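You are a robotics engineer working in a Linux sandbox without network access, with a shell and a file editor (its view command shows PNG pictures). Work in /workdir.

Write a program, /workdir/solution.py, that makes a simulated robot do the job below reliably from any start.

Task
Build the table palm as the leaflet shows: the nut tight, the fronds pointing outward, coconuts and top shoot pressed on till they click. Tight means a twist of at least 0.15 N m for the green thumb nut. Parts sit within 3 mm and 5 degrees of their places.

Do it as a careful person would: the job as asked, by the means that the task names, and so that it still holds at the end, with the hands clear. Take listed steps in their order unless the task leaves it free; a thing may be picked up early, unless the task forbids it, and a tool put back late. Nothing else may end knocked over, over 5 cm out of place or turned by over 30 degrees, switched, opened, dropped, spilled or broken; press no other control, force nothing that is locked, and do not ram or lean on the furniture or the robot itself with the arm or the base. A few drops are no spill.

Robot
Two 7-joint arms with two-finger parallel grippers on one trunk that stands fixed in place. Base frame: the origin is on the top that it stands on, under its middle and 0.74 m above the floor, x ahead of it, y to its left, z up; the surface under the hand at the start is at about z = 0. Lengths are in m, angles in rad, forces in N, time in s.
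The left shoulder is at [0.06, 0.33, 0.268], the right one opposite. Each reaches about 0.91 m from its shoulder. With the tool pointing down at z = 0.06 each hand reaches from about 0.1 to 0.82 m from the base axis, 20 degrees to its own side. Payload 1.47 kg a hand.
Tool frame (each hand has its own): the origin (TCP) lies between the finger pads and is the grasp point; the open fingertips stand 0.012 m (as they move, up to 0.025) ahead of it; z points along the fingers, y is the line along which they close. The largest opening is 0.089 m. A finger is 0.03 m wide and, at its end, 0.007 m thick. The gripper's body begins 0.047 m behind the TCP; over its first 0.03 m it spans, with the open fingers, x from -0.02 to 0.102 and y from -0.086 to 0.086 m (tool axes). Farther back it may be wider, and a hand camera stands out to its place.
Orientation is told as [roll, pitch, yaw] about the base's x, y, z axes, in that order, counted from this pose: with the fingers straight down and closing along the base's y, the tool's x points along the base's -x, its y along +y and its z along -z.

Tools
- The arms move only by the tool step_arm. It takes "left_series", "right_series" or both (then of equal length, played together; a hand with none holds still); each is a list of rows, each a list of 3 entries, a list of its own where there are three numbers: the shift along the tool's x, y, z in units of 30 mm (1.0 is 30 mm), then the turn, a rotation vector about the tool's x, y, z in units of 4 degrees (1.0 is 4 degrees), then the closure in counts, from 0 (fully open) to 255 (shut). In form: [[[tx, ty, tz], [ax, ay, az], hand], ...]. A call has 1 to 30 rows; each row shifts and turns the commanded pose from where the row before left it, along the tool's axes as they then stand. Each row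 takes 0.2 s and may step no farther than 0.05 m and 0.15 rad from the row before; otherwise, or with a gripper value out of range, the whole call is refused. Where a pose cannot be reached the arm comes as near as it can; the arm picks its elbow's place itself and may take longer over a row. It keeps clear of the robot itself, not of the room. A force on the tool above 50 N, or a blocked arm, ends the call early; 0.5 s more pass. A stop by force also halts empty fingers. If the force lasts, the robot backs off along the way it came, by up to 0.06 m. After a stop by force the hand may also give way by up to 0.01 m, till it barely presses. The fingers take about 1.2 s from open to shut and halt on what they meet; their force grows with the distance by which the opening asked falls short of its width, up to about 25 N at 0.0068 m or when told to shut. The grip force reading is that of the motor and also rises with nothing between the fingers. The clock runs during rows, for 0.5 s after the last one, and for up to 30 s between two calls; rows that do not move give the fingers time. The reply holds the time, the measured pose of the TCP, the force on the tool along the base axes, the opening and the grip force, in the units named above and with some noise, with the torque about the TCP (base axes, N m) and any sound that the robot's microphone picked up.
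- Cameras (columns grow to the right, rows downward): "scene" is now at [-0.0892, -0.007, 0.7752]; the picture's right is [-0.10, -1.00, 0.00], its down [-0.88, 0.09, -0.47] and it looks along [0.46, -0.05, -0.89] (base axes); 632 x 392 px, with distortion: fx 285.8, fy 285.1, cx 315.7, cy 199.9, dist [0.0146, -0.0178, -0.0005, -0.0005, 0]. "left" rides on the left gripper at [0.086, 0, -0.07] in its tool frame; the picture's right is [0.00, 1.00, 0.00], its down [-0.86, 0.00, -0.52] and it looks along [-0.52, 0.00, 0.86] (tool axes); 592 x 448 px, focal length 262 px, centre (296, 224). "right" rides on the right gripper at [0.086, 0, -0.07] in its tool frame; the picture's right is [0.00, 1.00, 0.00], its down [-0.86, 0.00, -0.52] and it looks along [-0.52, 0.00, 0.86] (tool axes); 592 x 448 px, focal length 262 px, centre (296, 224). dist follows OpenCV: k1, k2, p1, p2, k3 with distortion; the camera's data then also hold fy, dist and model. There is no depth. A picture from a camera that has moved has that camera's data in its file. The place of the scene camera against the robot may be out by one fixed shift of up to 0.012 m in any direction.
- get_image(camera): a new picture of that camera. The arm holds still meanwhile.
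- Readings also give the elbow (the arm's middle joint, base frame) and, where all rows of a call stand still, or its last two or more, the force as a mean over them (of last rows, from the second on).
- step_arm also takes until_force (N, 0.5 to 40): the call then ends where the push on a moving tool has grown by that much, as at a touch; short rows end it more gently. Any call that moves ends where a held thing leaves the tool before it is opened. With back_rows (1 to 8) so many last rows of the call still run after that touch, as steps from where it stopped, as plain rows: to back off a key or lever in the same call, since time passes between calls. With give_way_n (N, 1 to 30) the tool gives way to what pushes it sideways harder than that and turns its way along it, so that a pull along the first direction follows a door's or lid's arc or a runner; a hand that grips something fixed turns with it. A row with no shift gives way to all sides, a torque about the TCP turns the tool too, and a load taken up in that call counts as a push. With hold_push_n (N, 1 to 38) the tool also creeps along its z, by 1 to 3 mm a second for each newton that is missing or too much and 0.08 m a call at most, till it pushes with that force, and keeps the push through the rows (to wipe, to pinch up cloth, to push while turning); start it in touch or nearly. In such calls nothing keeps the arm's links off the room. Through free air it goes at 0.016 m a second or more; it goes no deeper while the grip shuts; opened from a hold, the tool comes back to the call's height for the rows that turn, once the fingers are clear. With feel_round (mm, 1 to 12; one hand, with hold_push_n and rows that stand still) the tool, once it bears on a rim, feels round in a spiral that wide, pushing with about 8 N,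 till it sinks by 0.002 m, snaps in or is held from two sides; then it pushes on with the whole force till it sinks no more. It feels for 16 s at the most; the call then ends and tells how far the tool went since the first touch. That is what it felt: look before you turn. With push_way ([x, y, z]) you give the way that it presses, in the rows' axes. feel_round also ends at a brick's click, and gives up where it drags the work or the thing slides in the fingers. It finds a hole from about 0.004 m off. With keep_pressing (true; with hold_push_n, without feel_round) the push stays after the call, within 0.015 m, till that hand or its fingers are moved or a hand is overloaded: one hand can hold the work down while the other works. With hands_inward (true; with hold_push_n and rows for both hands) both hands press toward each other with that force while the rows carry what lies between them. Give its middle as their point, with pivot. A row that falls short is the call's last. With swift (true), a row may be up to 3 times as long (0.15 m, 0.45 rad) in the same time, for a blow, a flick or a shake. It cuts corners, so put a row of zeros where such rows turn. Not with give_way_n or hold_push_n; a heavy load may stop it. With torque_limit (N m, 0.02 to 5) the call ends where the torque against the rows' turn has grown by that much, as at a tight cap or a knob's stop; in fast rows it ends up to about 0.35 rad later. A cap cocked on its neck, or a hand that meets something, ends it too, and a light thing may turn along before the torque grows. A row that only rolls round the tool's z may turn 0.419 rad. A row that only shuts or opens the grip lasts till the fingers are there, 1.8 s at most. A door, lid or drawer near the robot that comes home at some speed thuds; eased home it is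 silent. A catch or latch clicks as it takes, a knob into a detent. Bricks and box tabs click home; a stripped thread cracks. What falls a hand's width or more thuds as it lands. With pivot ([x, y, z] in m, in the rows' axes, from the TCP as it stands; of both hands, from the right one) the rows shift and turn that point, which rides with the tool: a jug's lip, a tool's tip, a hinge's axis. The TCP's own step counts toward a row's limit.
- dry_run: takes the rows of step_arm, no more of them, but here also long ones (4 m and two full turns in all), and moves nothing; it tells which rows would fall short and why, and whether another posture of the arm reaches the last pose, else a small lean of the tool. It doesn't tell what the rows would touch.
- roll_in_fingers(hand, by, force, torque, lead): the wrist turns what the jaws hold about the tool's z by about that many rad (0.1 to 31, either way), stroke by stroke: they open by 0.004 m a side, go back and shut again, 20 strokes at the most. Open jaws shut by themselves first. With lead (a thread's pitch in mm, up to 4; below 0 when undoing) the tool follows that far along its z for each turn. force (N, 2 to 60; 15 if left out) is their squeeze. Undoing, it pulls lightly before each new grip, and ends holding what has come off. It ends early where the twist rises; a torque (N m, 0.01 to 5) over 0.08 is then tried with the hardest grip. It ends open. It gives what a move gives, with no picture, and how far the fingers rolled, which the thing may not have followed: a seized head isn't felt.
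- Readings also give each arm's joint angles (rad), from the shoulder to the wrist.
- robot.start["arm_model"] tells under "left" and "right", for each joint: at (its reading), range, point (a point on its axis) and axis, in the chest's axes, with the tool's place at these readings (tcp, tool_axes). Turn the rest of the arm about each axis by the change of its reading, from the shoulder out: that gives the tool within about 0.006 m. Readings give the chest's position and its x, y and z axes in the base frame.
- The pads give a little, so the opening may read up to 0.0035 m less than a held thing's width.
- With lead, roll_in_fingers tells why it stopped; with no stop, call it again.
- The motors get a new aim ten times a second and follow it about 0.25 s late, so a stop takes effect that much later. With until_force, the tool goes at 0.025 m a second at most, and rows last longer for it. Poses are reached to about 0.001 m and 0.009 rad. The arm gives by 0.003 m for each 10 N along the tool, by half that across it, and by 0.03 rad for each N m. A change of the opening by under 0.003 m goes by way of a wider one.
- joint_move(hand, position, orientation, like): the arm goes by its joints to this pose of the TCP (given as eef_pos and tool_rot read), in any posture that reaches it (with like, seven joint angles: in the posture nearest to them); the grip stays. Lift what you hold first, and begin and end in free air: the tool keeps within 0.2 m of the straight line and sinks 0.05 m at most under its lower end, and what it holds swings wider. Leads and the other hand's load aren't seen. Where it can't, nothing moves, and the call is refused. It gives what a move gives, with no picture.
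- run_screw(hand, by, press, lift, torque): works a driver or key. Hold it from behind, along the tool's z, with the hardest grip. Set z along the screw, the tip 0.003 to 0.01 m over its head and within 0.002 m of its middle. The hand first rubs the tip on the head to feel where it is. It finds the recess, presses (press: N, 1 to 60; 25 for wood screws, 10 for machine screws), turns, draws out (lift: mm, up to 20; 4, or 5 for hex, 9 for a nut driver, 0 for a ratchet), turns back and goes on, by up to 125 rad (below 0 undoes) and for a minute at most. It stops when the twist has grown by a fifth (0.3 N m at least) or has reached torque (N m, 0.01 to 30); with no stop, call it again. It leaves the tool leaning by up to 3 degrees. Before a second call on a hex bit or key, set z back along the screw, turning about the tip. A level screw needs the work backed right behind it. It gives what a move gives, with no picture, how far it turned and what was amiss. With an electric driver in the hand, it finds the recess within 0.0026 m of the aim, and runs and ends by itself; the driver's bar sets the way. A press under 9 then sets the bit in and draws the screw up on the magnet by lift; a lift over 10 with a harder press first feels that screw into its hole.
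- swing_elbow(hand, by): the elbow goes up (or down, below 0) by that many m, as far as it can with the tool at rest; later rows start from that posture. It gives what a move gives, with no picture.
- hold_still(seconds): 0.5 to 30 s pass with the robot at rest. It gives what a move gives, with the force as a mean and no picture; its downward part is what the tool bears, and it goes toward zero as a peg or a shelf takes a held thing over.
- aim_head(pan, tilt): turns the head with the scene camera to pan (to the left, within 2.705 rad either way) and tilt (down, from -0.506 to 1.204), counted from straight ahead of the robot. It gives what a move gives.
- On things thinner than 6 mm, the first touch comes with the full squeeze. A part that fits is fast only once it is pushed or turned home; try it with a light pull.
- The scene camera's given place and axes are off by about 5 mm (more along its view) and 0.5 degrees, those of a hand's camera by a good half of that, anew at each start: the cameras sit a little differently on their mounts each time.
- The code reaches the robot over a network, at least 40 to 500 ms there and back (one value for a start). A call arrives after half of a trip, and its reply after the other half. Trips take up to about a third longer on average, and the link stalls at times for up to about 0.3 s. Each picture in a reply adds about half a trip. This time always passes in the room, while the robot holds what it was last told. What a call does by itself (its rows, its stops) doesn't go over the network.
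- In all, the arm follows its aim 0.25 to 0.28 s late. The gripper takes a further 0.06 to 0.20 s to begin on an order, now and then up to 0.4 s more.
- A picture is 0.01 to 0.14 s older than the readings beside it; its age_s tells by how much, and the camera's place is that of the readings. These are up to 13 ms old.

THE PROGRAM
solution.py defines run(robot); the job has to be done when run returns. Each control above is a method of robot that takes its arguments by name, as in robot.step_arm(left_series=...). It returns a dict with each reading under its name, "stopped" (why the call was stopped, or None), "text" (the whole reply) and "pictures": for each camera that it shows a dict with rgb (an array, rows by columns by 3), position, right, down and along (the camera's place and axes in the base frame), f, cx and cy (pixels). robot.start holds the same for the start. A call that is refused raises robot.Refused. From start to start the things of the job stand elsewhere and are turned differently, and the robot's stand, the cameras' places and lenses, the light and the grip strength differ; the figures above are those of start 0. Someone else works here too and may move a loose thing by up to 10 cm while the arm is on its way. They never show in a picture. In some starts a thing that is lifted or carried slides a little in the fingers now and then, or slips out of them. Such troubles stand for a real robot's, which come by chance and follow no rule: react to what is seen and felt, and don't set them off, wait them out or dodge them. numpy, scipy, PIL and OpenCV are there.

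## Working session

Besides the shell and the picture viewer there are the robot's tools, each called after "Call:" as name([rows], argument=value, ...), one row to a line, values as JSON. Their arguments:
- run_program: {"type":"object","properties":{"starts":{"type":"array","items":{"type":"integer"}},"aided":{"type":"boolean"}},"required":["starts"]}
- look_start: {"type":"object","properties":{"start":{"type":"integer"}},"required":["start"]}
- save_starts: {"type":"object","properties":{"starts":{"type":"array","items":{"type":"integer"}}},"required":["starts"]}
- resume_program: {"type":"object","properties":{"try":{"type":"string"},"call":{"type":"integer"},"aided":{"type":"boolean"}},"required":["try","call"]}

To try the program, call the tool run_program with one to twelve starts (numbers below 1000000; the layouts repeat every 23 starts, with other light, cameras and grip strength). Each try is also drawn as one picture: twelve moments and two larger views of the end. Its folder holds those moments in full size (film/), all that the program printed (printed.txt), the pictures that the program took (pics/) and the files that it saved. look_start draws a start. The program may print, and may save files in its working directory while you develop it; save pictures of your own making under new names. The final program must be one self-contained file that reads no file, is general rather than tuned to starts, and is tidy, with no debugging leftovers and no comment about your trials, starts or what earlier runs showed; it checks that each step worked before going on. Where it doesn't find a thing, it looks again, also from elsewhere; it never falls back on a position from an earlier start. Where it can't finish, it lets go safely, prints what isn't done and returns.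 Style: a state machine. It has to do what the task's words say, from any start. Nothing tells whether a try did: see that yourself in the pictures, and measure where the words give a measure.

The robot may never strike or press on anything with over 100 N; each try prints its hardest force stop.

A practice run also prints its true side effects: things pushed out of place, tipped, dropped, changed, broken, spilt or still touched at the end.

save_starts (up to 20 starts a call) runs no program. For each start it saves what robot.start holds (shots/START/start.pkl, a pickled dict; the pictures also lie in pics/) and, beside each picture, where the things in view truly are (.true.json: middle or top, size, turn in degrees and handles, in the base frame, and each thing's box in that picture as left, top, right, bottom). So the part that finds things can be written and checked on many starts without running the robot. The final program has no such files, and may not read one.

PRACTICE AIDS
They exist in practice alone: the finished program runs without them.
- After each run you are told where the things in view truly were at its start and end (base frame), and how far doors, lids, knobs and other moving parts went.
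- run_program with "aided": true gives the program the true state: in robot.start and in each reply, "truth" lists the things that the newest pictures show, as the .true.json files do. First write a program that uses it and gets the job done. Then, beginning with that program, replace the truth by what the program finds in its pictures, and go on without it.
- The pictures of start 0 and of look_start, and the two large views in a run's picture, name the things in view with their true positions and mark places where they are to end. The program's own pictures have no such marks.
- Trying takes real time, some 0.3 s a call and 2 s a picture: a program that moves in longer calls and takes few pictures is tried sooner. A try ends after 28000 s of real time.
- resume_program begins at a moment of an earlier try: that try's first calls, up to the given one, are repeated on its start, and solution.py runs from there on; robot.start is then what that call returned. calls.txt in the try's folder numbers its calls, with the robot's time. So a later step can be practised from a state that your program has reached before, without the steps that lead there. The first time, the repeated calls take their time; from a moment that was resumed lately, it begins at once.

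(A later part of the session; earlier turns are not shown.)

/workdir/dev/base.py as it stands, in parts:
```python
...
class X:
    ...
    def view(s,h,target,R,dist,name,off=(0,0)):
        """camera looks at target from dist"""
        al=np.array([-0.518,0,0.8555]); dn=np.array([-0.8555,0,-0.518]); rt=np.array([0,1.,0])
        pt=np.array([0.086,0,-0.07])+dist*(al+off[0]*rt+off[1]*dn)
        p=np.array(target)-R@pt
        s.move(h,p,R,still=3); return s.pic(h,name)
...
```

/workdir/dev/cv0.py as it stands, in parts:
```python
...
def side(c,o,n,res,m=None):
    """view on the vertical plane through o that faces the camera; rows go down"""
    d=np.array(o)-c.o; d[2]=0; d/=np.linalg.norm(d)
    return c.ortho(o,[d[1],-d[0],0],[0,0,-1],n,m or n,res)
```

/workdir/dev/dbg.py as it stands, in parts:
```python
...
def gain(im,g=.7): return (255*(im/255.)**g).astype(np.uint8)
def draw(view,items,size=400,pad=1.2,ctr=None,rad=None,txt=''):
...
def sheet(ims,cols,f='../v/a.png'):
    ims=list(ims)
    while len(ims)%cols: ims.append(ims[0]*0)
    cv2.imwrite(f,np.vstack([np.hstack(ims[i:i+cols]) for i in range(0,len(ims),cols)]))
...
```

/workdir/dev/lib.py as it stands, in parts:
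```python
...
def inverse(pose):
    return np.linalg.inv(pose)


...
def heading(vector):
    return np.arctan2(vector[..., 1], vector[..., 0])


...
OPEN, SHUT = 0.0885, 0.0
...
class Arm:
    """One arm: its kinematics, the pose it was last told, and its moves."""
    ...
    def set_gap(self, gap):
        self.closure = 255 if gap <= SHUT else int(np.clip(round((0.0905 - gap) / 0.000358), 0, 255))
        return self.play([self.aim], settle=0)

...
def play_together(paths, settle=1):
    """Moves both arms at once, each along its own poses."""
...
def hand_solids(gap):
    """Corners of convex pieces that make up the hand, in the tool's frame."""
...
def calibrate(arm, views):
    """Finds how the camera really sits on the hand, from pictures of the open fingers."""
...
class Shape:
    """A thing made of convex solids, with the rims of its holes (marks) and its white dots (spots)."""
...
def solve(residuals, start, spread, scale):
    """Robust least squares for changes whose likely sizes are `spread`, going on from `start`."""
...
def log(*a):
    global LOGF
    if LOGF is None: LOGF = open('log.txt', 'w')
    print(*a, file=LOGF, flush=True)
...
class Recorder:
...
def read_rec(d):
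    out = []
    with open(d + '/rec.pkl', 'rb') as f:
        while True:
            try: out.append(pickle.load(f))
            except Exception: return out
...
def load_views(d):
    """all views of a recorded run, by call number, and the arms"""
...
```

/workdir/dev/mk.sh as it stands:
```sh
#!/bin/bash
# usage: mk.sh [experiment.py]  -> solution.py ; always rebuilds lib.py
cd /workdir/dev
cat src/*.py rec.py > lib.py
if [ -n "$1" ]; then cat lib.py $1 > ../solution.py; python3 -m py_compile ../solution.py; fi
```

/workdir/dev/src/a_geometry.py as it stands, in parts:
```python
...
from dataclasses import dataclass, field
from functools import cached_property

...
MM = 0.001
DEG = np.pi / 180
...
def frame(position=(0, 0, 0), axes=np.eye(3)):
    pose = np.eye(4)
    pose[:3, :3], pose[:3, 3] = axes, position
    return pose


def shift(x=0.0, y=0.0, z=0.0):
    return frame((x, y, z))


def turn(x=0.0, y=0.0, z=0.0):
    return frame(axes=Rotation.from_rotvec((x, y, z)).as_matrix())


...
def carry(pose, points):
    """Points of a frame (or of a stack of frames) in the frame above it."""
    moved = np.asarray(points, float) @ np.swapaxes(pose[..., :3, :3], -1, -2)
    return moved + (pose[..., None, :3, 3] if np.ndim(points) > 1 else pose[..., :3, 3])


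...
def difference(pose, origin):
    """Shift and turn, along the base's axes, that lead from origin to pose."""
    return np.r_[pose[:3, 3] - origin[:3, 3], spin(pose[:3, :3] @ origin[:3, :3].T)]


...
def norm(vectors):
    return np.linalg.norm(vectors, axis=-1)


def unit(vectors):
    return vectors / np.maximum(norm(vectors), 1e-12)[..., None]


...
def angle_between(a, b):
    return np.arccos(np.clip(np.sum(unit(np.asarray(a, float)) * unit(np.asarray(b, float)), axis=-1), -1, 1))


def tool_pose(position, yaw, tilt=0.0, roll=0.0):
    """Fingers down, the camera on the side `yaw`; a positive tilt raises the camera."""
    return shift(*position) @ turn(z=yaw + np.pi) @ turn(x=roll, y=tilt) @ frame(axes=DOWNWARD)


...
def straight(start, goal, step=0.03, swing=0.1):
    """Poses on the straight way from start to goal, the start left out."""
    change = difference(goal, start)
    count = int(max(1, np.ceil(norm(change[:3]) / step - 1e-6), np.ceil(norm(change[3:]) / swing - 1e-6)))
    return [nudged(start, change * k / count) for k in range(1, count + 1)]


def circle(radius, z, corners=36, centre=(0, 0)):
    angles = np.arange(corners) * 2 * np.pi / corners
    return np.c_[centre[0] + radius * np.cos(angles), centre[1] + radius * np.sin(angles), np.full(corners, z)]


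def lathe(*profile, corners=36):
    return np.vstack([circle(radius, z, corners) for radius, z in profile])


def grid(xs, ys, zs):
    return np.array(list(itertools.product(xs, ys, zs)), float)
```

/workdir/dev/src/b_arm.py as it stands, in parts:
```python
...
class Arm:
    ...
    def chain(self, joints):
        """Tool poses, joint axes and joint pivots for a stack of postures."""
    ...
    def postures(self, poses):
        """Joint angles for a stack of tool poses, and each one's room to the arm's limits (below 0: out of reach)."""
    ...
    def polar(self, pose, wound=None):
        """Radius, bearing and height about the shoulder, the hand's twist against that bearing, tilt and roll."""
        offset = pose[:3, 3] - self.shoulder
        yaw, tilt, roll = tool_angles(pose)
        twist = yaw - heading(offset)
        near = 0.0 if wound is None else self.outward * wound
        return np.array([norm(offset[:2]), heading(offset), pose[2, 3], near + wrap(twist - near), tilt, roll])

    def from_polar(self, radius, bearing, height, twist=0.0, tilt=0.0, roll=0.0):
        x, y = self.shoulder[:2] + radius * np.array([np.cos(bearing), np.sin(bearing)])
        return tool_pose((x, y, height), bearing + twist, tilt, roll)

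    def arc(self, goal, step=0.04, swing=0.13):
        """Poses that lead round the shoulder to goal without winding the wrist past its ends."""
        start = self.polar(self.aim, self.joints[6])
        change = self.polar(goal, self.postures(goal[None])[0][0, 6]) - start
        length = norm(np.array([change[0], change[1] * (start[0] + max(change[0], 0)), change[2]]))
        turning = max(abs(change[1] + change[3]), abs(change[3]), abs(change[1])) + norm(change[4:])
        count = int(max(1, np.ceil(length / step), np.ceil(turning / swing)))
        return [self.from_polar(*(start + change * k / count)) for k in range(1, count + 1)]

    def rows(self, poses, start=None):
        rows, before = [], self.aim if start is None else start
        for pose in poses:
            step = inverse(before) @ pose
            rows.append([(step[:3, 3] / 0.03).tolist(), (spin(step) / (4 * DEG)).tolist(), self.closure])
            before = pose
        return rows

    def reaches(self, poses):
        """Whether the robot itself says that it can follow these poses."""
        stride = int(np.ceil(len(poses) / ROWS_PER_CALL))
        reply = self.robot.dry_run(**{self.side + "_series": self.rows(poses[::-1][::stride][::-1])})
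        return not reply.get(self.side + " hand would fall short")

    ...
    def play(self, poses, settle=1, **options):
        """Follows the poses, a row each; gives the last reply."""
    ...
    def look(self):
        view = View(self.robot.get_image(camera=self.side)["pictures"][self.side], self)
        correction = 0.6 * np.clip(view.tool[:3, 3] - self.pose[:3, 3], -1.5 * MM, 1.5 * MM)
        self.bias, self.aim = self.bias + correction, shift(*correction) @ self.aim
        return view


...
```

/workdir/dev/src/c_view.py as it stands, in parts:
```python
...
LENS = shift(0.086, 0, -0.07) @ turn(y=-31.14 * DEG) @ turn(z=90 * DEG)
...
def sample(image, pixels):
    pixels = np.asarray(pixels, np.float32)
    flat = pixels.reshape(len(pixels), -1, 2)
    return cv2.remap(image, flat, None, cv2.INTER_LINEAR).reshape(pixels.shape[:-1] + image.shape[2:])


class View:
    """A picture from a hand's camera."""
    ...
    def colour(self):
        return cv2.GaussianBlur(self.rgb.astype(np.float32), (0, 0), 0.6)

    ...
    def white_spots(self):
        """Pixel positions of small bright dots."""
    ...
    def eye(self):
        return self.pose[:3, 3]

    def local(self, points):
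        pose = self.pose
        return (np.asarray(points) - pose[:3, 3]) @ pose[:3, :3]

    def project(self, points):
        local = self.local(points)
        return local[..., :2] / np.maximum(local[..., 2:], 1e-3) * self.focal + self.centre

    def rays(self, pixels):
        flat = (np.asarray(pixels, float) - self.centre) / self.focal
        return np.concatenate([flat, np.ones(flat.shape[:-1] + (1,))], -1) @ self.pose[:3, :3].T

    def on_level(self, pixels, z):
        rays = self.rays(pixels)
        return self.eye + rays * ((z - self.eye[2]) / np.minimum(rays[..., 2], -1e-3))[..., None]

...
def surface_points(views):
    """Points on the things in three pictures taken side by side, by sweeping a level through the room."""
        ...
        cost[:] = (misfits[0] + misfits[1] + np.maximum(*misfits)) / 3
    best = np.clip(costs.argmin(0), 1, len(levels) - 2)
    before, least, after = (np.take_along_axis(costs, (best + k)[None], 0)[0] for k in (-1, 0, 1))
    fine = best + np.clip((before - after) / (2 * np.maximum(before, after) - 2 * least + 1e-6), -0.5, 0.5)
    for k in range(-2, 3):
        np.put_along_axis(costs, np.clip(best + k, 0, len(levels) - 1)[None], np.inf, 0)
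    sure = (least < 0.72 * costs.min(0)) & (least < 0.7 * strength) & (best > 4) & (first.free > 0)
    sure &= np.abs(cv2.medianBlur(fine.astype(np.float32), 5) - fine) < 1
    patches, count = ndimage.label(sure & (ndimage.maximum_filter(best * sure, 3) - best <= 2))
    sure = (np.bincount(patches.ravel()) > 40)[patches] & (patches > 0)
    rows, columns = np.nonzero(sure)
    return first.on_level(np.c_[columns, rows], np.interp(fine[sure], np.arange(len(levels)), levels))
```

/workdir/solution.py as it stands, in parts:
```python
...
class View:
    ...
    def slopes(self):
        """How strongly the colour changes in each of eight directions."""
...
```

```bash
cd /workdir/dev && cat > src/f_parts.py <<'E'

# ---------------------------------------------------------------- the parts (sizes in mm)

def turned(*profile, corners=24):
    return lathe(*profile, corners=corners) * MM


def hole(radius, z, centre=(0, 0)):
    return circle(radius, z, 16, centre) * MM


def leaning(*degrees):
    return [turn(y=angle * DEG) for angle in degrees]


def ring_shape(name, half_width, dot_radius, colour):
    corner = half_width / np.cos(15 * DEG)
    body = carry(turn(z=15 * DEG), turned((corner, 0.4), (corner, 15.6), corners=12))
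    dots = carry(turn(z=15 * DEG), circle(dot_radius, 15.9, 12) * MM)
    return Shape(name, [body], colour, [hole(4.5, 15.6)], dots, 30 * DEG, leaning(0, 180, 90))


RINGS = [ring_shape("large ring", 25.1, 21.5, (0.34, -0.24)),
         ring_shape("medium ring", 21.1, 17.5, (0.47, -0.58)),
         ring_shape("small ring", 17.4, 13.5, (0.2, -0.67))]
BASE = Shape("base", [turned((61.8, 0), (61.8, 14), corners=36), turned((4, 14), (4, 186), (3, 187), corners=12)],
             (0.13, -0.27), rests=leaning(0))
COLLAR = Shape("collar", [turned((35, 0), (35, 7), corners=36), turned((11, 7), (11, 30))], (0.28, -0.18),
               [hole(4.5, 30)] + [hole(3.85, 7, centre[:2]) for centre in circle(26.6, 0, 3)],
               period=120 * DEG, rests=leaning(0, 180, 136))
CROWN = Shape("crown", [turned((42.4, 0), (42.4, 14), corners=36), turned((14, 14), (14, 26))], (-0.75, -0.56),
              [hole(4.5, 26)] + [carry(turn(z=k * 60 * DEG), grid((23.4, 38.4), (-3.5, 3.5), (14,))[[0, 1, 3, 2]] * MM)
                                 for k in range(6)], period=60 * DEG, rests=leaning(0, 180, 157))
NUT = Shape("nut", [turned((9, 0), (9, 6)), turned((12.5, 6), (12.5, 20))], (-0.7, -0.4), [hole(4.6, 20)],
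            rests=leaning(0, 180, 90))
COCONUT = Shape("coconut", [turned((2.8, 0), (2.8, 6), corners=12),
                            turned((4, 5.5), (10.2, 12), (10.2, 21), (7, 25.5), (2, 28))], (0.33, -0.33),
                rests=leaning(0, 57, 90, 135))
SHOOT = Shape("top shoot", [turned((3.5, 0), (3.5, 7), corners=12), turned((6.8, 7), (6.8, 23))], (-0.4, -0.9),
              rests=leaning(0, 85))
FROND = Shape("frond", [grid((-9, 100), (-17, 17), (0, 49)) * MM], (-0.7, -0.55), period=2 * np.pi, rests=leaning(11))

E
cat > src/g_terrain.py <<'E'

# ---------------------------------------------------------------- what stands on the table

CELL = 4 * MM
MAP_CORNER = np.array([-0.4, -1.15])
MAP_CELLS = (400, 575)


def cells(points):
    index = np.floor((points[..., :2] - MAP_CORNER) / CELL).astype(int)
    return np.clip(index[..., 0], 0, MAP_CELLS[0] - 1), np.clip(index[..., 1], 0, MAP_CELLS[1] - 1)


def footprint(points, margin=0.0):
    """The map's cells under a convex solid."""
    mask = np.zeros(MAP_CELLS, np.uint8)
    outline = cv2.convexHull((((points[:, :2] - MAP_CORNER) / CELL - 0.5)[:, ::-1] * 16).astype(np.int32))
    cv2.fillConvexPoly(mask, outline, 1, shift=4)
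    return widened(mask, margin) > 0


def widened(heights, margin):
    size = 2 * int(round(margin / CELL)) + 1
    return cv2.dilate(heights, cv2.getStructuringElement(cv2.MORPH_ELLIPSE, (size, size)))


class Scan:
    """What three pictures, taken side by side, show of the things' surfaces."""

    def __init__(self, views):
        self.view = views[0]
        self.points = surface_points(views)
        columns, rows = np.rint(self.view.project(self.points)).astype(int).T
        self.colours = self.view.colour[rows, columns]
        self.heights = np.full(self.view.rgb.shape[:2], -1, np.float32)
        self.heights[rows, columns] = self.points[:, 2]

    def verdict(self, points):
        """+1 for points that this scan sees too, -1 for points that it sees through."""
        pixels = np.rint(self.view.project(points))
        near = sample(cv2.dilate(self.heights, np.ones((7, 7))) + 1, pixels) - 1
        here = sample(self.heights + 1, pixels) - 1
        tolerance = 0.008 + 0.1 * points[:, 2]
        return 1 * (np.abs(near - points[:, 2]) < tolerance) - 1 * ((here > -0.5) & (near < points[:, 2] - tolerance))


def height_map(scans):
    """The highest point over each cell that the scans agree on; below 0 where they saw nothing."""
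    heights = np.full(MAP_CELLS, -1, np.float32)
    for scan in scans:
        points = scan.points[scan.points[:, 2] > -0.015]
        raised = np.nonzero(points[:, 2] > 0.012)[0]
        votes = np.zeros(len(points), int)
        for chunk in np.array_split(raised, 1 + len(raised) // 30000) if len(raised) else []:
            votes[chunk] = sum(other.verdict(points[chunk]) for other in scans if other is not scan)
        points = points[votes >= 0]
        own = np.full(MAP_CELLS, -1, np.float32)
        np.maximum.at(own, cells(points), np.maximum(points[:, 2], 0))
        heights = np.maximum(heights, np.minimum(own, ndimage.rank_filter(own, -3, 3)))
    heights[(heights > 0) & (heights < 0.011)] = 0
    return heights


class Relief:
    """Heights over the table, for keeping clear of things."""

    def __init__(self, heights, columns):
        self.heights, self.columns, self.cache = heights, columns, {}

    def clearance(self, points, margin, with_columns=True):
        """How far the lowest of each set of points stays above whatever lies within `margin` of it."""
        key = margin, with_columns
        if key not in self.cache:
            self.cache[key] = widened(np.maximum(self.heights, self.columns * with_columns), margin)
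        return (points[..., 2] - self.cache[key][cells(points)]).min(-1)

    def hand_clearance(self, poses, gap):
        fingers, body = hand_points(round(gap, 3))
        return np.minimum(self.clearance(carry(poses, fingers), CELL),
                          self.clearance(carry(poses, body), 2 * CELL) - 0.005)

    def arm_clearance(self, arm, joints):
        poses, _, pivots = arm.chain(joints)
        share = np.linspace(0, 1, 8)[:, None, None]
        links = [(pivots[:, 3], pivots[:, 5]), (pivots[:, 5], poses[:, :3, 3] - 0.26 * poses[:, :3, 2])]
        points = np.concatenate([start + share * (end - start) for start, end in links]).swapaxes(0, 1)
        return self.clearance(points, 0.056, with_columns=False) - 0.056

    def open_sight(self, eyes, target, radius):
        """Whether nothing stands between each eye and a thing of this radius."""
        way = eyes - target
        steps = np.arange(radius + 0.012, 0.3, CELL)[:, None, None]
        points = target + np.minimum(steps, norm(way)[:, None]) * unit(way)
        return self.clearance(points.swapaxes(0, 1), 2 * CELL) > 0


def skin(solids, spacing):
    """Points on and in convex solids, at most about `spacing` apart."""
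    points = []
    for solid in solids:
        for corners in solid[ConvexHull(solid).simplices]:
            count = int(np.ceil(norm(corners - np.roll(corners, 1, 0)).max() / spacing))
            shares = np.array([(a, b, count - a - b) for a in range(count + 1) for b in range(count + 1 - a)]) / count
            points.append(shares @ corners)
    points = np.vstack(solids + points)
    return points[np.unique(np.rint(points / spacing), axis=0, return_index=True)[1]]


@lru_cache(maxsize=None)
def hand_points(gap):
    solids = hand_solids(gap)
    return (np.vstack([solids[0], solids[2], skin([solids[0], solids[2]], 0.006)]),
            skin([solids[1], solids[3], *solids[4:]], 0.016))

E
sed -i 's/from functools import cached_property/from functools import cached_property, lru_cache/' src/a_geometry.py
cat > src/h_table.py <<'E'

@dataclass(eq=False)
class Part:
    shape: Shape
    pose: np.ndarray
    state: str = "loose"

    @property
    def middle(self):
        return carry(self.pose, self.shape.middle)


class Table:
    """All that is known of the things on the table, and how the arms get about among them."""

    def __init__(self, arms):
        self.arms, self.parts = arms, []
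        self.clutter = np.zeros(MAP_CELLS, np.float32)
        self.columns = np.zeros(MAP_CELLS, np.float32)
        for arm in arms:
            self.columns[footprint(circle(0.064, 0, centre=arm.shoulder))] = 0.015
            self.columns[footprint(circle(0.05, 0, centre=arm.shoulder))] = 0.33
        self.columns[footprint(circle(0.06, 0))] = 0.05
        self.columns[footprint(grid((-0.12, 0.08), (-0.033, 0.033), (0,)))] = 0.115
        self.columns[footprint(grid((-0.1, 0.0), (-0.02, 0.02), (0,)))] = 0.8

    def map_clutter(self, heights):
        """Keeps of a height map what is neither a known part nor the robot. Unseen ground by a tall thing slopes."""
        heights = heights.copy()
        for part in self.parts:
            for solid in part.shape.solids:
                corners = carry(part.pose, solid)
                top = corners[:, 2].max()
                heights[footprint(corners, 0.012 + 0.07 * top) & (heights < 1.2 * top + 0.03)] = 0
        heights[widened(self.columns, 0.016) > 0] = 0
        slope = np.where(heights > 0.1, heights, 0)
        for _ in range(20):
            slope = np.maximum(slope, widened(slope, 2 * CELL) - 3.5 * CELL)
        self.clutter = np.where(heights < 0, slope, heights)

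    def relief(self, *left_out):
        heights = self.clutter.copy()
        for part in self.parts:
            if part not in left_out and part.state != "held":
                for solid in part.shape.solids:
                    corners = carry(part.pose, solid)
                    np.maximum(heights, corners[:, 2].max(), out=heights, where=footprint(corners))
        return Relief(heights, self.columns)

    def judge(self, arm, poses, gap, relief):
        """A cost for each tool pose: infinite where it is out of reach or touches something."""
        costs = np.full(len(poses), np.inf)
        clearance = relief.hand_clearance(poses, gap)
        clear = np.nonzero(clearance > 0.5 * MM)[0]
        if len(clear):
            joints, room = arm.postures(poses[clear])
            strain = 4 * np.maximum(0.45 - room, 0) + 3 * np.maximum(0.3 - np.abs(joints[:, 5]), 0)
            strain += 0.1 * np.abs(joints[:, 6]) + 0.3 * np.maximum(np.abs(joints[:, 4]) - 0.8, 0)
            costs[clear] = np.where((room > 0.03) & (relief.arm_clearance(arm, joints) > 0), strain, np.inf)
        return costs

    def route(self, arm, goal, relief, load=None):
        """Poses that lead up, over everything and straight down to goal, or None. `load`: held points, tool frame."""
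        points = np.vstack(hand_points(round(arm.gap, 2)) + (() if load is None else (load,)))
        start, end = arm.polar(arm.aim, arm.joints[6]), arm.polar(goal, arm.postures(goal[None])[0][0, 6])
        ways = [[end]]
        for radius in (0.42, 0.3):
            ways.append([np.r_[radius, start[1:4], 0, 0], np.r_[radius, end[1:4], 0, 0], end])
        for way in ways:
            poses = np.array([arm.aim] + arm.sweep([start] + way))
            line = poses[:, 2, 3].copy()
            needed = line - relief.clearance(carry(poses, points), 0.016) + 0.016
            for _ in range(3):
                needed = ndimage.maximum_filter1d(needed, 3)
                floor = np.maximum(needed, line if load is None else min(line[0], line[-1]))
                poses[:, 2, 3] = np.minimum(np.maximum.accumulate(floor), np.maximum.accumulate(floor[::-1])[::-1])
                joints, room = arm.postures(poses)
                lacking = np.maximum(-relief.arm_clearance(arm, joints), 0)
                if lacking.max() < 2 * MM:
                    break
                needed = np.where(lacking > 0, poses[:, 2, 3] + lacking + 5 * MM, needed)
            if lacking.max() < 2 * MM and poses[:, 2, 3].max() < 0.55:
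                path = [arm.aim]
                for pose in [*poses, goal]:
                    if norm(difference(pose, path[-1])) > 1e-4:
                        path += straight(path[-1], pose, 0.045 if load is None else 0.035, 0.14)
                if len(path) == 1 or arm.reaches(path[1:]):
                    return path[1:] or path
        return None

    def vantage_points(self, arm, target, radius, distance, relief):
        """Tool poses from which the arm's camera sees a thing, and their costs."""
        sight = (LENS @ arm.mount)[:3] @ np.array([[0, 0], [-0.22, 0], [0.975, 0], [0, 1]])
        options = list(itertools.product(np.arange(0, 360, 24) * DEG, np.array([-25, -5, 20, 42]) * DEG,
                                         np.array([1, 1.25, 1.6, 2.1]) * distance))
        poses = np.array([tool_pose(target, yaw, tilt) @ shift(*-(sight @ (far, 1))) for yaw, tilt, far in options])
        costs = self.judge(arm, poses, arm.gap, relief) + [2.5 * (far / distance - 1) for _, _, far in options]
        eyes = carry(poses, LENS[:3, 3])
        costs[~relief.open_sight(eyes, target, radius) | (relief.hand_clearance(poses, arm.gap) < 0.015)] = np.inf
        return poses, costs

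    def views_of(self, arm, target, radius, distance, apart=40 * DEG):
        """Yields pictures of a place, each from another side."""
        relief = self.relief()
        poses, costs = self.vantage_points(arm, target, radius, distance, relief)
        sights = carry(poses, LENS[:3, 3]) - target
        twists = np.array([arm.polar(pose)[3] for pose in poses])
        while np.isfinite(costs).any():
            best = np.argmin(costs + 0.35 * np.abs(twists - arm.polar(arm.aim, arm.joints[6])[3]))
            path = self.route(arm, poses[best], relief)
            costs[best] = np.inf
            if path is not None:
                arm.play(path, settle=2)
                costs += 6 * np.maximum(1 - angle_between(sights, sights[best]) / apart, 0)
                yield arm.look()

E
python3 - <<'E'
s=open('src/b_arm.py').read()
a=s.index("    def arc("); b=s.index("    def rows(")
s=s[:a]+'''    def sweep(self, stations):
        """Poses that lead round the shoulder from one polar station through the others."""
        poses = []
        for start, end in zip(stations, stations[1:]):
            change = end - start
            length = norm(np.array([change[0], change[1] * max(start[0], end[0]), change[2]]))
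            turning = max(abs(change[1] + change[3]), abs(change[3]), abs(change[1])) + norm(change[4:])
            count = int(max(1, np.ceil(length / 0.034), np.ceil(turning / 0.135)))
            poses += [self.from_polar(*(start + change * k / count)) for k in range(1, count + 1)]
        return poses

    def arc(self, goal):
        """Poses that lead to goal without winding the wrist past its ends."""
        return self.sweep([self.polar(self.aim, self.joints[6]), self.polar(goal)])

'''+s[b:]
open('src/b_arm.py','w').write(s)
E
./mk.sh; cat > t14.py <<'E'
from dbg import *
from t6 import mosaic
import sys
def survey_of(s):
    d='../runs/009_start%d'%s; arms,V=load_views(d); st=read_rec(d)[0][2]; scans=[]
    for h,a in arms.items():
        r=a.readings; a.readings=st; calibrate(a,[View(st['pictures'][h],a)]); a.readings=r
        L=[v for v in V.values() if v.arm is a]
        scans+=[Scan(L[i:i+3]) for i in range(0,len(L),3)]
    return list(arms.values()),V,scans
def hm(H):
    C=cv2.applyColorMap((np.sqrt(np.clip(H,0,.35)/.35)*255).astype(np.uint8),cv2.COLORMAP_TURBO); C[H<.008]=90; C[H<0]=0
    return C[::-1,::-1].copy()
if __name__=='__main__':
  ims=[]
  for s in (46,48,49,50,54,56):
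    arms,V,scans=survey_of(s); t=time.time(); H=height_map(scans); T=Table(arms); T.map_clutter(H); print(time.time()-t)
    ims.append(hm(np.maximum(T.clutter,T.columns)))
  sheet(ims,3); print([len(p) for p in hand_points(.05)])
E
python3 t14.py
```

```text
0.4048893451690674
0.34410810470581055
0.39358043670654297
0.2987098693847656
0.3338632583618164
0.3389894962310791
[296, 600]
```

View /workdir/v/a.png

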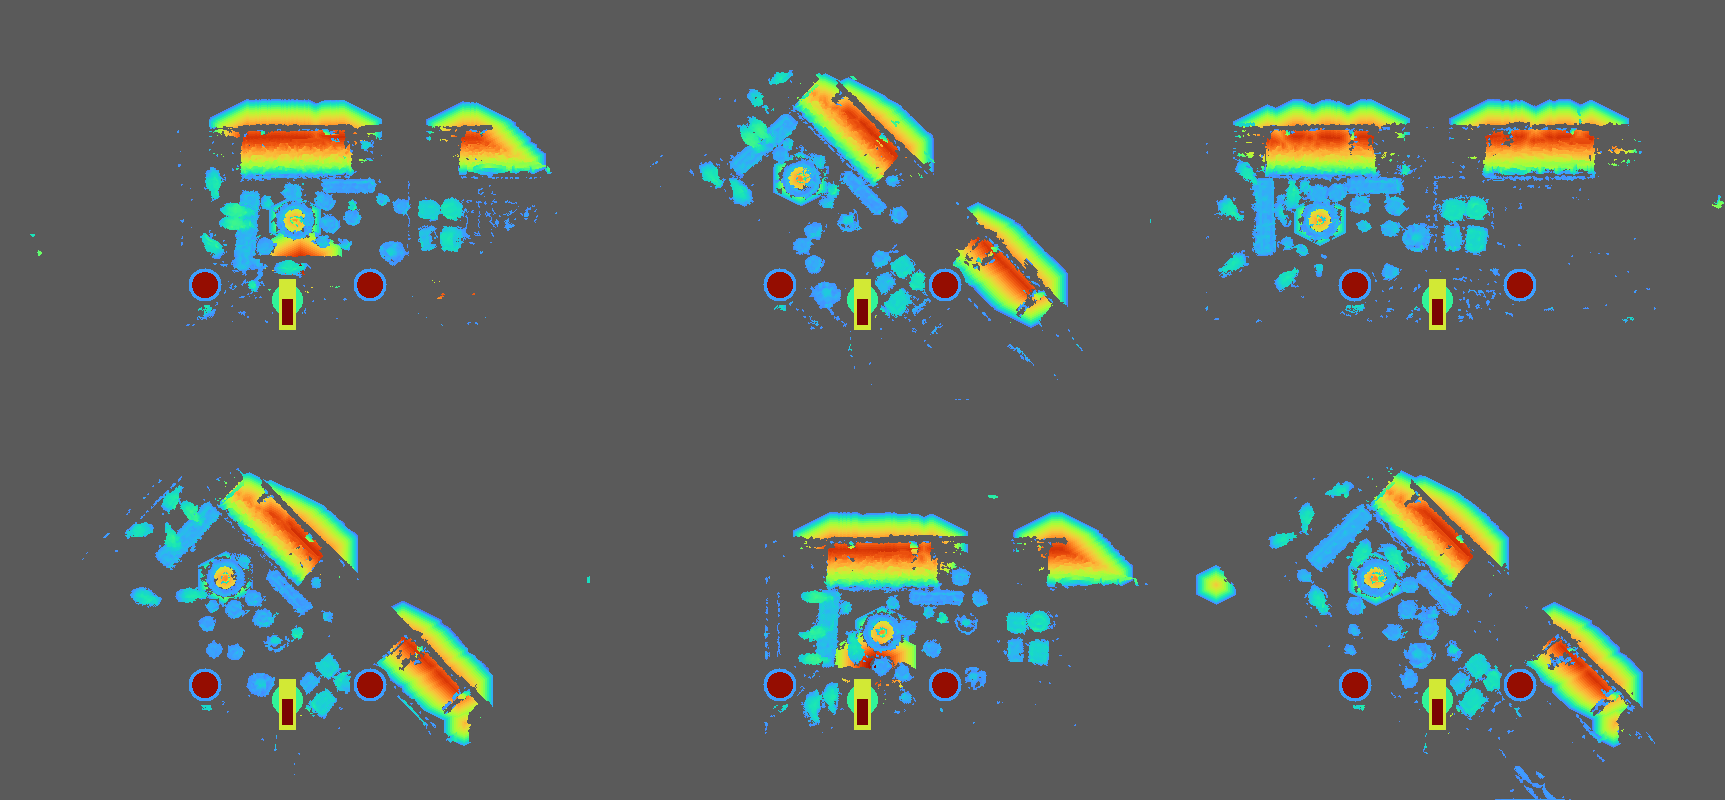

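```bash
cd /workdir/dev && cat > t15.py <<'E'
from t14 import *
ims=[]
for s in (46,54):
    arms,V,scans=survey_of(s)
    for i,sc in enumerate(scans):
        P=sc.points; m=(P[:,2]>.12)&(P[:,0]>.05)&(P[:,0]<.26)&(abs(P[:,1])<.2)|(P[:,2]>.12)&(abs(P[:,0])<.1)&(P[:,1]<-.5)
        if m.sum()>30:
            print(s,i,m.sum(),P[m].mean(0)); im=gain(sc.view.rgb)[...,::-1].copy(); u=sc.view.project(P[m]).round().astype(int); im[u[:,1],u[:,0]]=(0,0,255); ims.append(cv2.resize(im,None,fx=.75,fy=.75))
sheet(ims[:8],4)
E
python3 t15.py
```

```text
46 6 189 [ 0.0235 -0.7     0.2239]
46 8 57 [ 0.1382 -0.0522  0.3335]
54 8 53 [ 0.1329 -0.05    0.3491]
```

View /workdir/v/a.png

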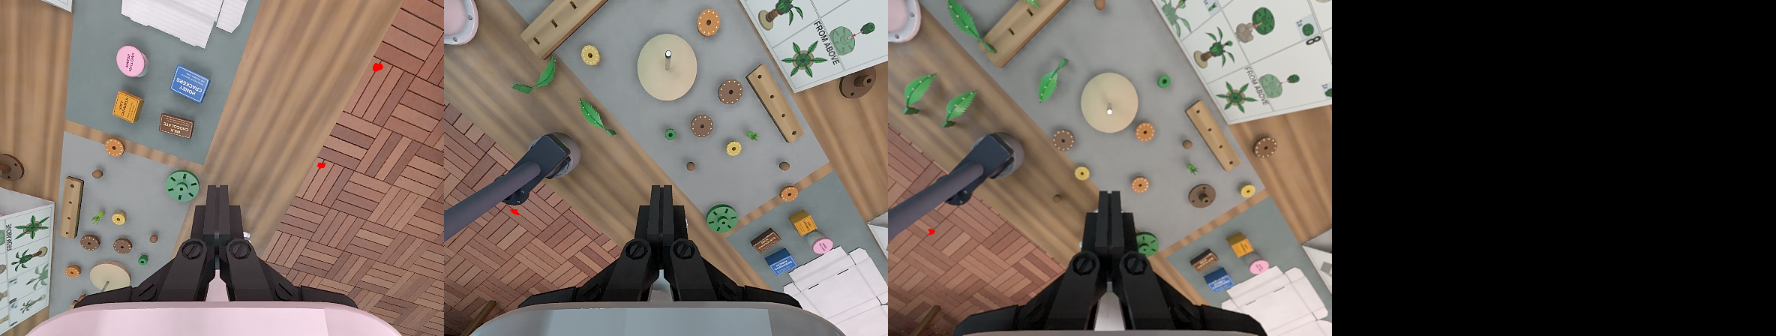

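```bash
cd /workdir/dev && python3 - <<'E'
s=open('src/c_view.py').read()
s=s.replace("""    sure = (np.bincount(patches.ravel()) > 40)[patches] & (patches > 0)
""","""    sure = (np.bincount(patches.ravel())[patches] > 40 + 7000 * np.maximum(levels[best], 0) ** 2) & (patches > 0)
""")
s=s.replace("patches, count = ndimage.label(","patches, _ = ndimage.label(")
open('src/c_view.py','w').write(s)
s=open('src/h_table.py').read()
a=s.index("        slope = np.where"); b=s.index("    def relief")
s=s[:a]+'''        tall, _ = ndimage.label(widened(np.uint8(heights > 0.1), 5 * CELL))
        slope = np.where((np.bincount(tall.ravel())[tall] > 600) & (heights > 0.1), heights, 0)
        for _ in range(20):
            slope = np.maximum(slope, widened(slope, 2 * CELL) - 3.5 * CELL)
        ground = widened(np.uint8(ndimage.uniform_filter(np.float32(heights == 0), 5) > 0.4), 5 * CELL) > 0
        self.clutter = np.where((heights < 0) & ~ground, slope, np.maximum(heights, 0))

'''+s[b:]
s+='''
STATIONS = [(0.28, -50, 10), (0.28, 10, 10), (0.28, 70, 10), (0.54, 45, 22), (0.54, 3, 22), (0.54, -38, 22)]
SURVEY_HEIGHT = 0.38


def survey(arms, stations=STATIONS, height=SURVEY_HEIGHT):
    """Both hands pass over the table, side by side, and scan it from each station (radius, bearing, tilt)."""
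    scans = []
    for arm in arms:
        arm.closure = 255
    mirrored = [station for _, ring in itertools.groupby(stations, lambda station: station[0])
                for station in list(ring)[::-1]]
    for pair in zip(stations, mirrored):
        views = {arm: [] for arm in arms}
        for offset in ((0, 0), (0, 0.06), (0.06, 0)):
            paths = {}
            for arm, (radius, bearing, tilt) in zip(arms, pair):
                bearing = arm.outward * bearing * DEG
                station = arm.from_polar(radius, bearing, height, tilt=tilt * DEG)
                paths[arm] = arm.arc(shift(*turn(z=bearing)[:2, :2] @ offset) @ station)
            play_together(paths, settle=2)
            for arm in arms:
                views[arm].append(arm.look())
        scans += [Scan(trio) for trio in views.values() if norm(trio[0].eye - trio[2].eye) > 0.04]
    return scans


def parking_pose(arm):
    return arm.from_polar(0.4, arm.outward * 70 * DEG, 0.4)

'''
open('src/h_table.py','w').write(s)
E
cat > ecommon.py <<'E'
def begin(robot):
    robot=Recorder(robot); arms=[Arm(robot,h) for h in ('left','right')]
    first={a:View(robot.start['pictures'][a.side],a) for a in arms}
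    play_together({a:straight(a.aim,frame([*a.aim[:2,3],SURVEY_HEIGHT],a.aim[:3,:3])) for a in arms},2)
    for a in arms: log('cal',calibrate(a,[first[a],a.look()]),a.mount[:3,3]*1000)
    scans=survey(arms)
    play_together({a:a.arc(parking_pose(a)) for a in arms})
    return robot,arms,scans,Table(arms)
E
cat > e8.py <<'E'
def run(robot):
    robot,arms,scans,T=begin(robot); L,R=arms
    T.parts.append(Part(BASE,shift(.3197,-.0298))); T.map_clutter(height_map(scans))
    def shots(a,name,p,rad,d,n):
        for i,v in zip(range(n),T.views_of(a,np.array(p),rad,d)): log('SHOT',name,robot.n)
    L.set_gap(OPEN); R.set_gap(OPEN)
    shots(L,'f0',(.473-.02,.296,.016),.06,.13,9)
    shots(L,'frack',(.309,.207-.02,.03),.06,.14,5)
    shots(L,'fup',(.112,.132,.022),.06,.14,6)
    shots(L,'rod',(.3197,-.0298,.17),.02,.13,4)
    shots(L,'base',(.3197,-.0298,.02),.07,.25,4)
    L.play(T.route(L,parking_pose(L),T.relief()))
    shots(R,'shoot',(.3798,-.2599,.02),.03,.12,5)
    shots(R,'coco',(.226,-.232,.014),.02,.12,4)
    shots(R,'nut',(.2378,-.1395,.01),.02,.12,4)
    shots(R,'collar',(.621,-.314,.01),.04,.14,4)
    shots(R,'crown',(.195,-.416,.01),.045,.14,4)
E
cat > mk.sh <<'E'
#!/bin/bash
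# usage: mk.sh [experiment.py ...]  -> solution.py ; always rebuilds lib.py
cd /workdir/dev
cat src/*.py rec.py > lib.py
if [ -n "$1" ]; then cat lib.py "$@" > ../solution.py; python3 -m py_compile ../solution.py; fi
E
./mk.sh ecommon.py e8.py
```

```text
(no output)
```

Call:
run_program(starts=[0])

```text
start 0: the program ran to its end; ended at 328 s after 219 calls; force stops 0; side effects: none; picture: runs/011_start0/film.png
truly, at the start (base frame, m): large trunk ring middle [0.396, -0.153, 0.008], turned -84.0 degrees; large trunk ring middle [0.305, -0.171, 0.008], turned -85.0 degrees; medium trunk ring middle [0.375, -0.461, 0.008], turned 152.0 degrees; medium trunk ring middle [0.432, -0.02, 0.008], turned -125.0 degrees; small trunk ring middle [0.217, 0.089, 0.008], turned -163.0 degrees; small trunk ring middle [0.332, -0.263, 0.008], turned -101.0 degrees; coconut collar middle [0.621, -0.314, 0.015], turned 69.0 degrees; palm crown middle [0.195, -0.416, 0.013], turned 34.0 degrees; palm frond middle [0.112, 0.132, 0.022], turned -1.0 degrees; palm frond middle [0.213, 0.299, 0.016], turned -142.0 degrees; palm frond middle [0.136, -0.002, 0.016], turned 93.0 degrees; palm frond middle [0.309, 0.207, 0.029], turned 85.0 degrees; palm frond middle [0.359, 0.203, 0.029], turned 85.0 degrees; palm frond middle [0.473, 0.296, 0.016], turned 8.0 degrees; small coconut middle [0.39, 0.084, 0.014], turned 152.0 degrees; small coconut middle [0.226, -0.232, 0.014], turned 74.0 degrees
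truly, at the end (base frame, m): large trunk ring middle [0.396, -0.153, 0.008], turned -84.0 degrees; large trunk ring middle [0.305, -0.171, 0.008], turned -85.0 degrees; medium trunk ring middle [0.375, -0.461, 0.008], turned 152.0 degrees; medium trunk ring middle [0.432, -0.02, 0.008], turned -125.0 degrees; small trunk ring middle [0.217, 0.089, 0.008], turned -163.0 degrees; small trunk ring middle [0.332, -0.263, 0.008], turned -101.0 degrees; coconut collar middle [0.621, -0.314, 0.015], turned 69.0 degrees; palm crown middle [0.195, -0.416, 0.013], turned 34.0 degrees; palm frond middle [0.112, 0.132, 0.022], turned -1.0 degrees; palm frond middle [0.213, 0.299, 0.016], turned -142.0 degrees; palm frond middle [0.136, -0.002, 0.016], turned 93.0 degrees; palm frond middle [0.309, 0.207, 0.029], turned 85.0 degrees; palm frond middle [0.359, 0.203, 0.029], turned 85.0 degrees; palm frond middle [0.473, 0.296, 0.016], turned 8.0 degrees; small coconut middle [0.39, 0.084, 0.014], turned 152.0 degrees; small coconut middle [0.226, -0.232, 0.014], turned 74.0 degrees
```

```bash
cd /workdir/dev; cat >> dbg.py <<'E'
def shots(d):
    arms,V=load_views(d); st=read_rec(d)[0][2]; S={}
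    for h,a in arms.items():
        r=a.readings; a.readings=st; v0=View(st['pictures'][h],a); calibrate(a,[v0,[v for v in V.values() if v.arm is a][0]]); a.readings=r
    for l in open(d+'/log.txt'):
        if l.startswith('SHOT'): S.setdefault(l.split()[1],[]).append(V[int(l.split()[2])])
    return arms,V,S
E
grep -c "reach" ../runs/011_start0/log.txt; python3 - <<'E'
from dbg import *
arms,V,S=shots('../runs/011_start0'); print({k:len(v) for k,v in S.items()})
ims=[]
for k,p in (('f0',(.463,.296,.02)),('fup',(.112,.132,.022))):
    for v in S[k][:(8 if k=='f0' else 4)]:
        d=v.local(p)[2]; ims.append(draw(v,[],470,ctr=v.project(p),rad=.065/d*262,txt='%.0f %.0f'%(d*1000,angle_between(v.eye-p,(0,0,1))/DEG)))
sheet(ims,4)
E
```

```text
0
{'f0': 9, 'frack': 5, 'fup': 6, 'rod': 4, 'base': 4, 'shoot': 5, 'coco': 4, 'nut': 4, 'collar': 4, 'crown': 4}
```

View /workdir/v/a.png

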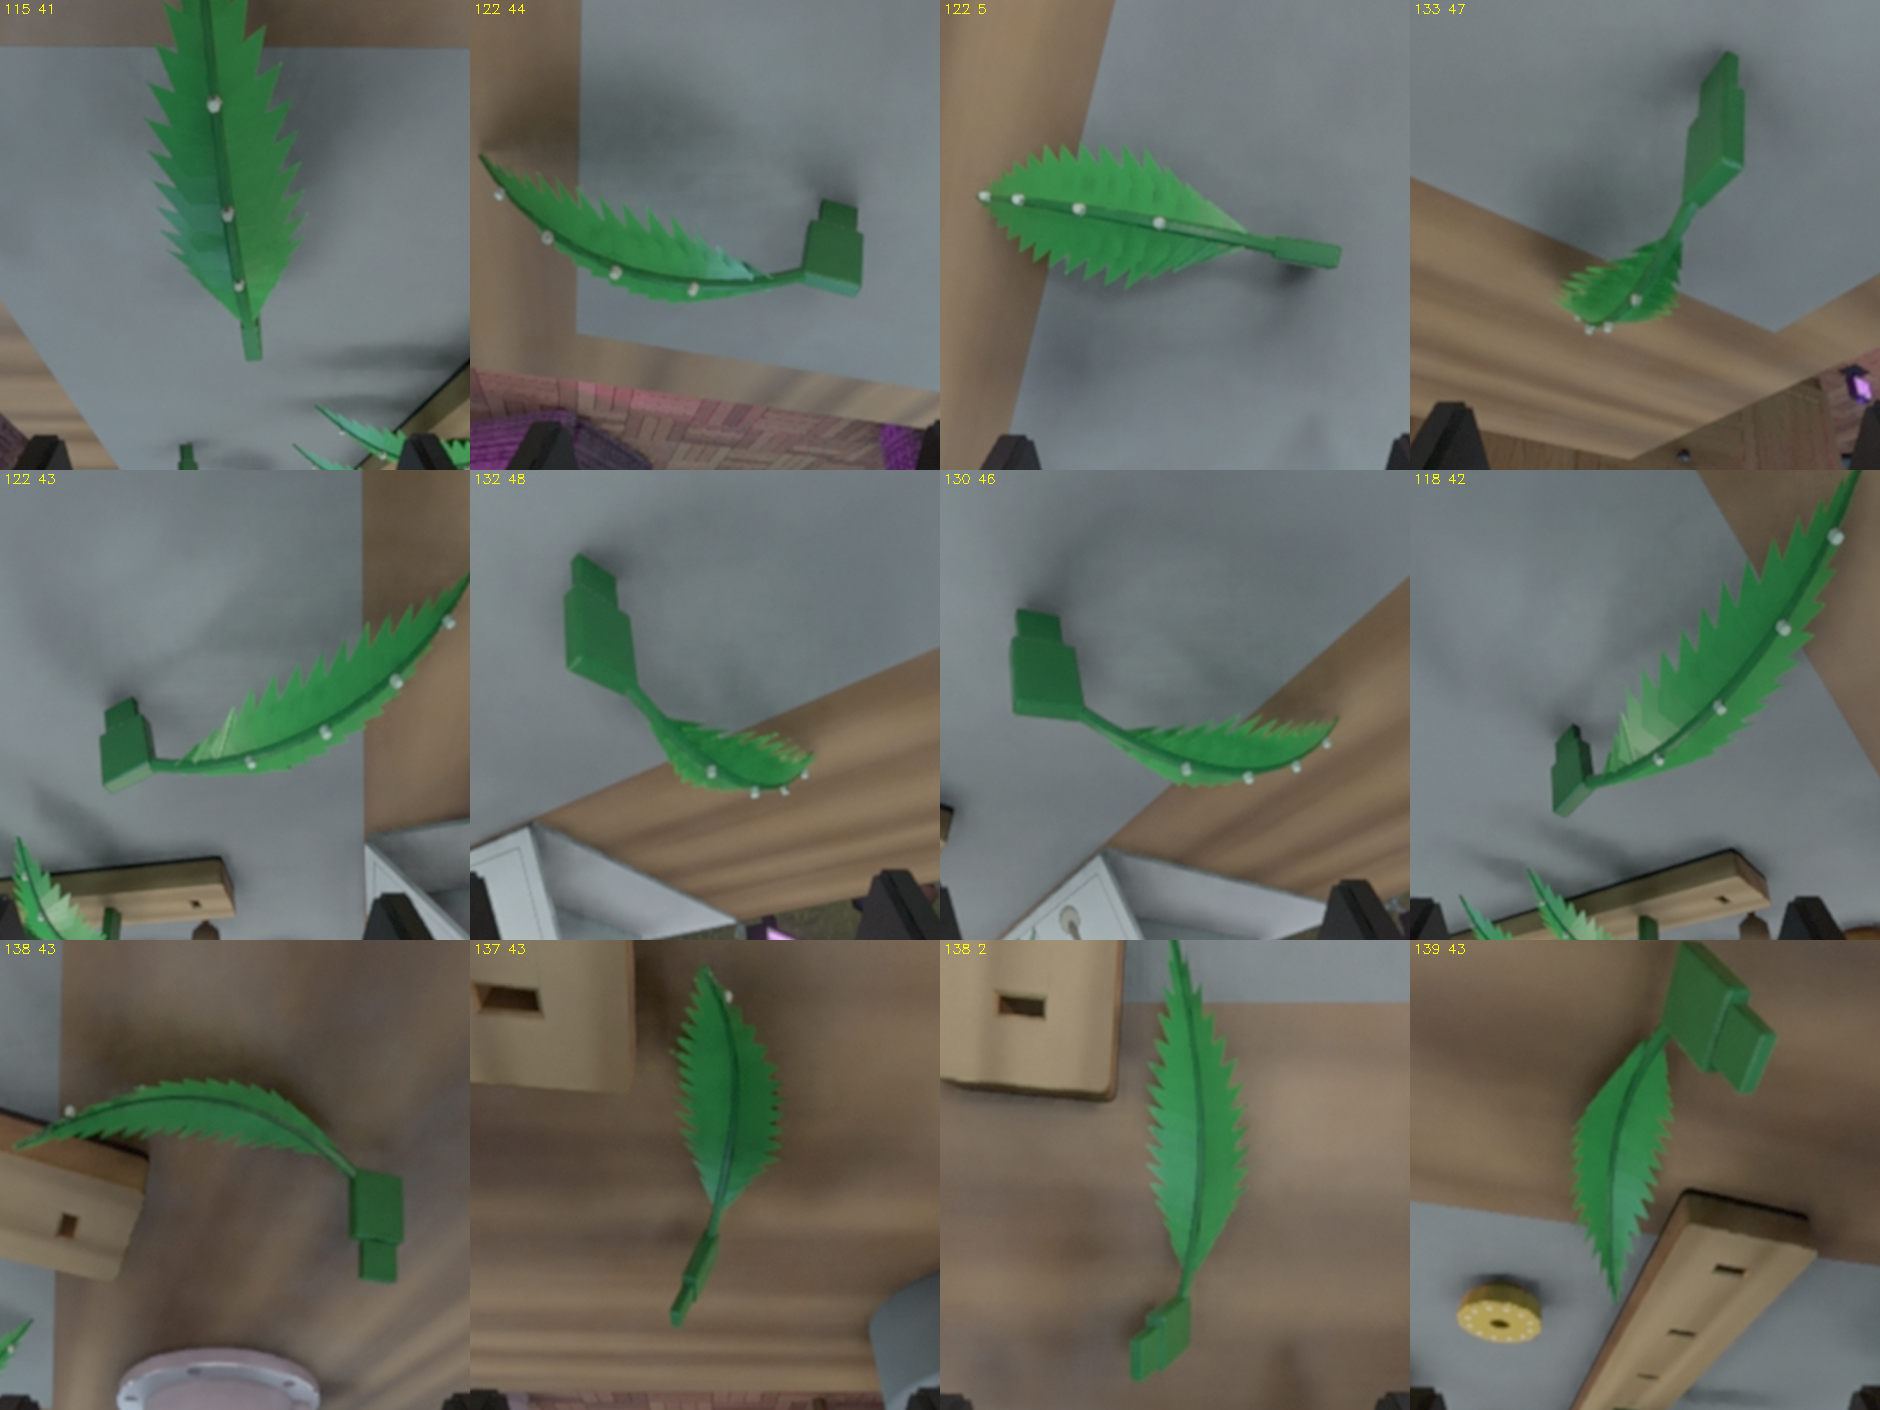

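```bash
cd /workdir/dev && cat > t16.py <<'E'
from dbg import *
from cv0 import grid as gridim
from scipy.optimize import least_squares
arms,V,S=shots('../runs/011_start0'); vs=S['f0']
def tri(vs,uv):
    A=np.zeros((3,3)); b=np.zeros(3)
    for v,u in zip(vs,uv): d=unit(v.rays(u)); M=np.eye(3)-np.outer(d,d); A+=M; b+=M@v.eye
    return np.linalg.solve(A,b)
# beads by voting
top=vs[2]; B=[]
for u in top.white_spots:
    zs=np.arange(.003,.06,.0005); P=np.array([top.on_level(u,z) for z in zs])
    if norm(P[20,:2]-(.473,.296))>.06: continue
    d=np.array([norm(v.project(P)[:,None]-v.white_spots).min(1) for v in vs]); sc=(d<2.5).sum(0)-d.clip(0,5).mean(0)*.1
    k=sc.argmax()
    if sc[k]>4:
        ok=[v for v,e in zip(vs,d[:,k]) if e<3]; uv=[v.white_spots[norm(v.project(P[k])-v.white_spots).argmin()] for v in ok]; p=tri(ok,uv); B.append(p); print(p*1000,len(ok),[round(float(norm(v.project(p)-u)),1) for v,u in zip(ok,uv)])
B=np.array(sorted(B,key=lambda p:p[0])); np.save('beads.npy',B)
d=B[-1]-B[0]; yaw=heading(d); print(yaw/DEG)
F=shift(*B[0,:2],0)@turn(z=yaw); print(carry(inverse(F),B)*1000)
def ortho(v,T,a,b,na,nb,res):
    i,j=np.meshgrid((np.arange(na)-(na-1)/2)*res,(np.arange(nb)-(nb-1)/2)*res); P=carry(T,(i[...,None]*np.array(a)+j[...,None]*np.array(b)).reshape(-1,3)).reshape(nb,na,3); u=v.project(P).astype(np.float32)
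    return gridim(gain(cv2.remap(v.rgb,u[...,0],u[...,1],cv2.INTER_CUBIC)),res)
G=F@shift(0,0,.02)
sheet([ortho(vs[k],G,(1,0,0),(0,0,-1),930,430,.00015) for k in (1,4,6,8)],2)
E
python3 t16.py
```

```text
[516.9804 302.1977  16.5771] 6 [0.6, 1.0, 0.0, 0.5, 0.4, 0.4]
[502.3256 300.0798  29.9427] 6 [0.6, 0.7, 0.8, 0.5, 0.2, 0.9]
[484.502  297.7319  38.9167] 8 [0.8, 0.8, 0.8, 0.4, 0.3, 0.4, 0.4, 0.9]
[465.5707 295.1111  41.1514] 9 [0.6, 0.7, 0.6, 1.0, 0.7, 0.6, 0.7, 0.5, 0.9]
7.848441101024609
[[ 0.      0.     41.1514]
 [19.1119  0.0111 38.9167]
 [37.0891 -0.0968 29.9427]
 [51.8958  0.     16.5771]]
```

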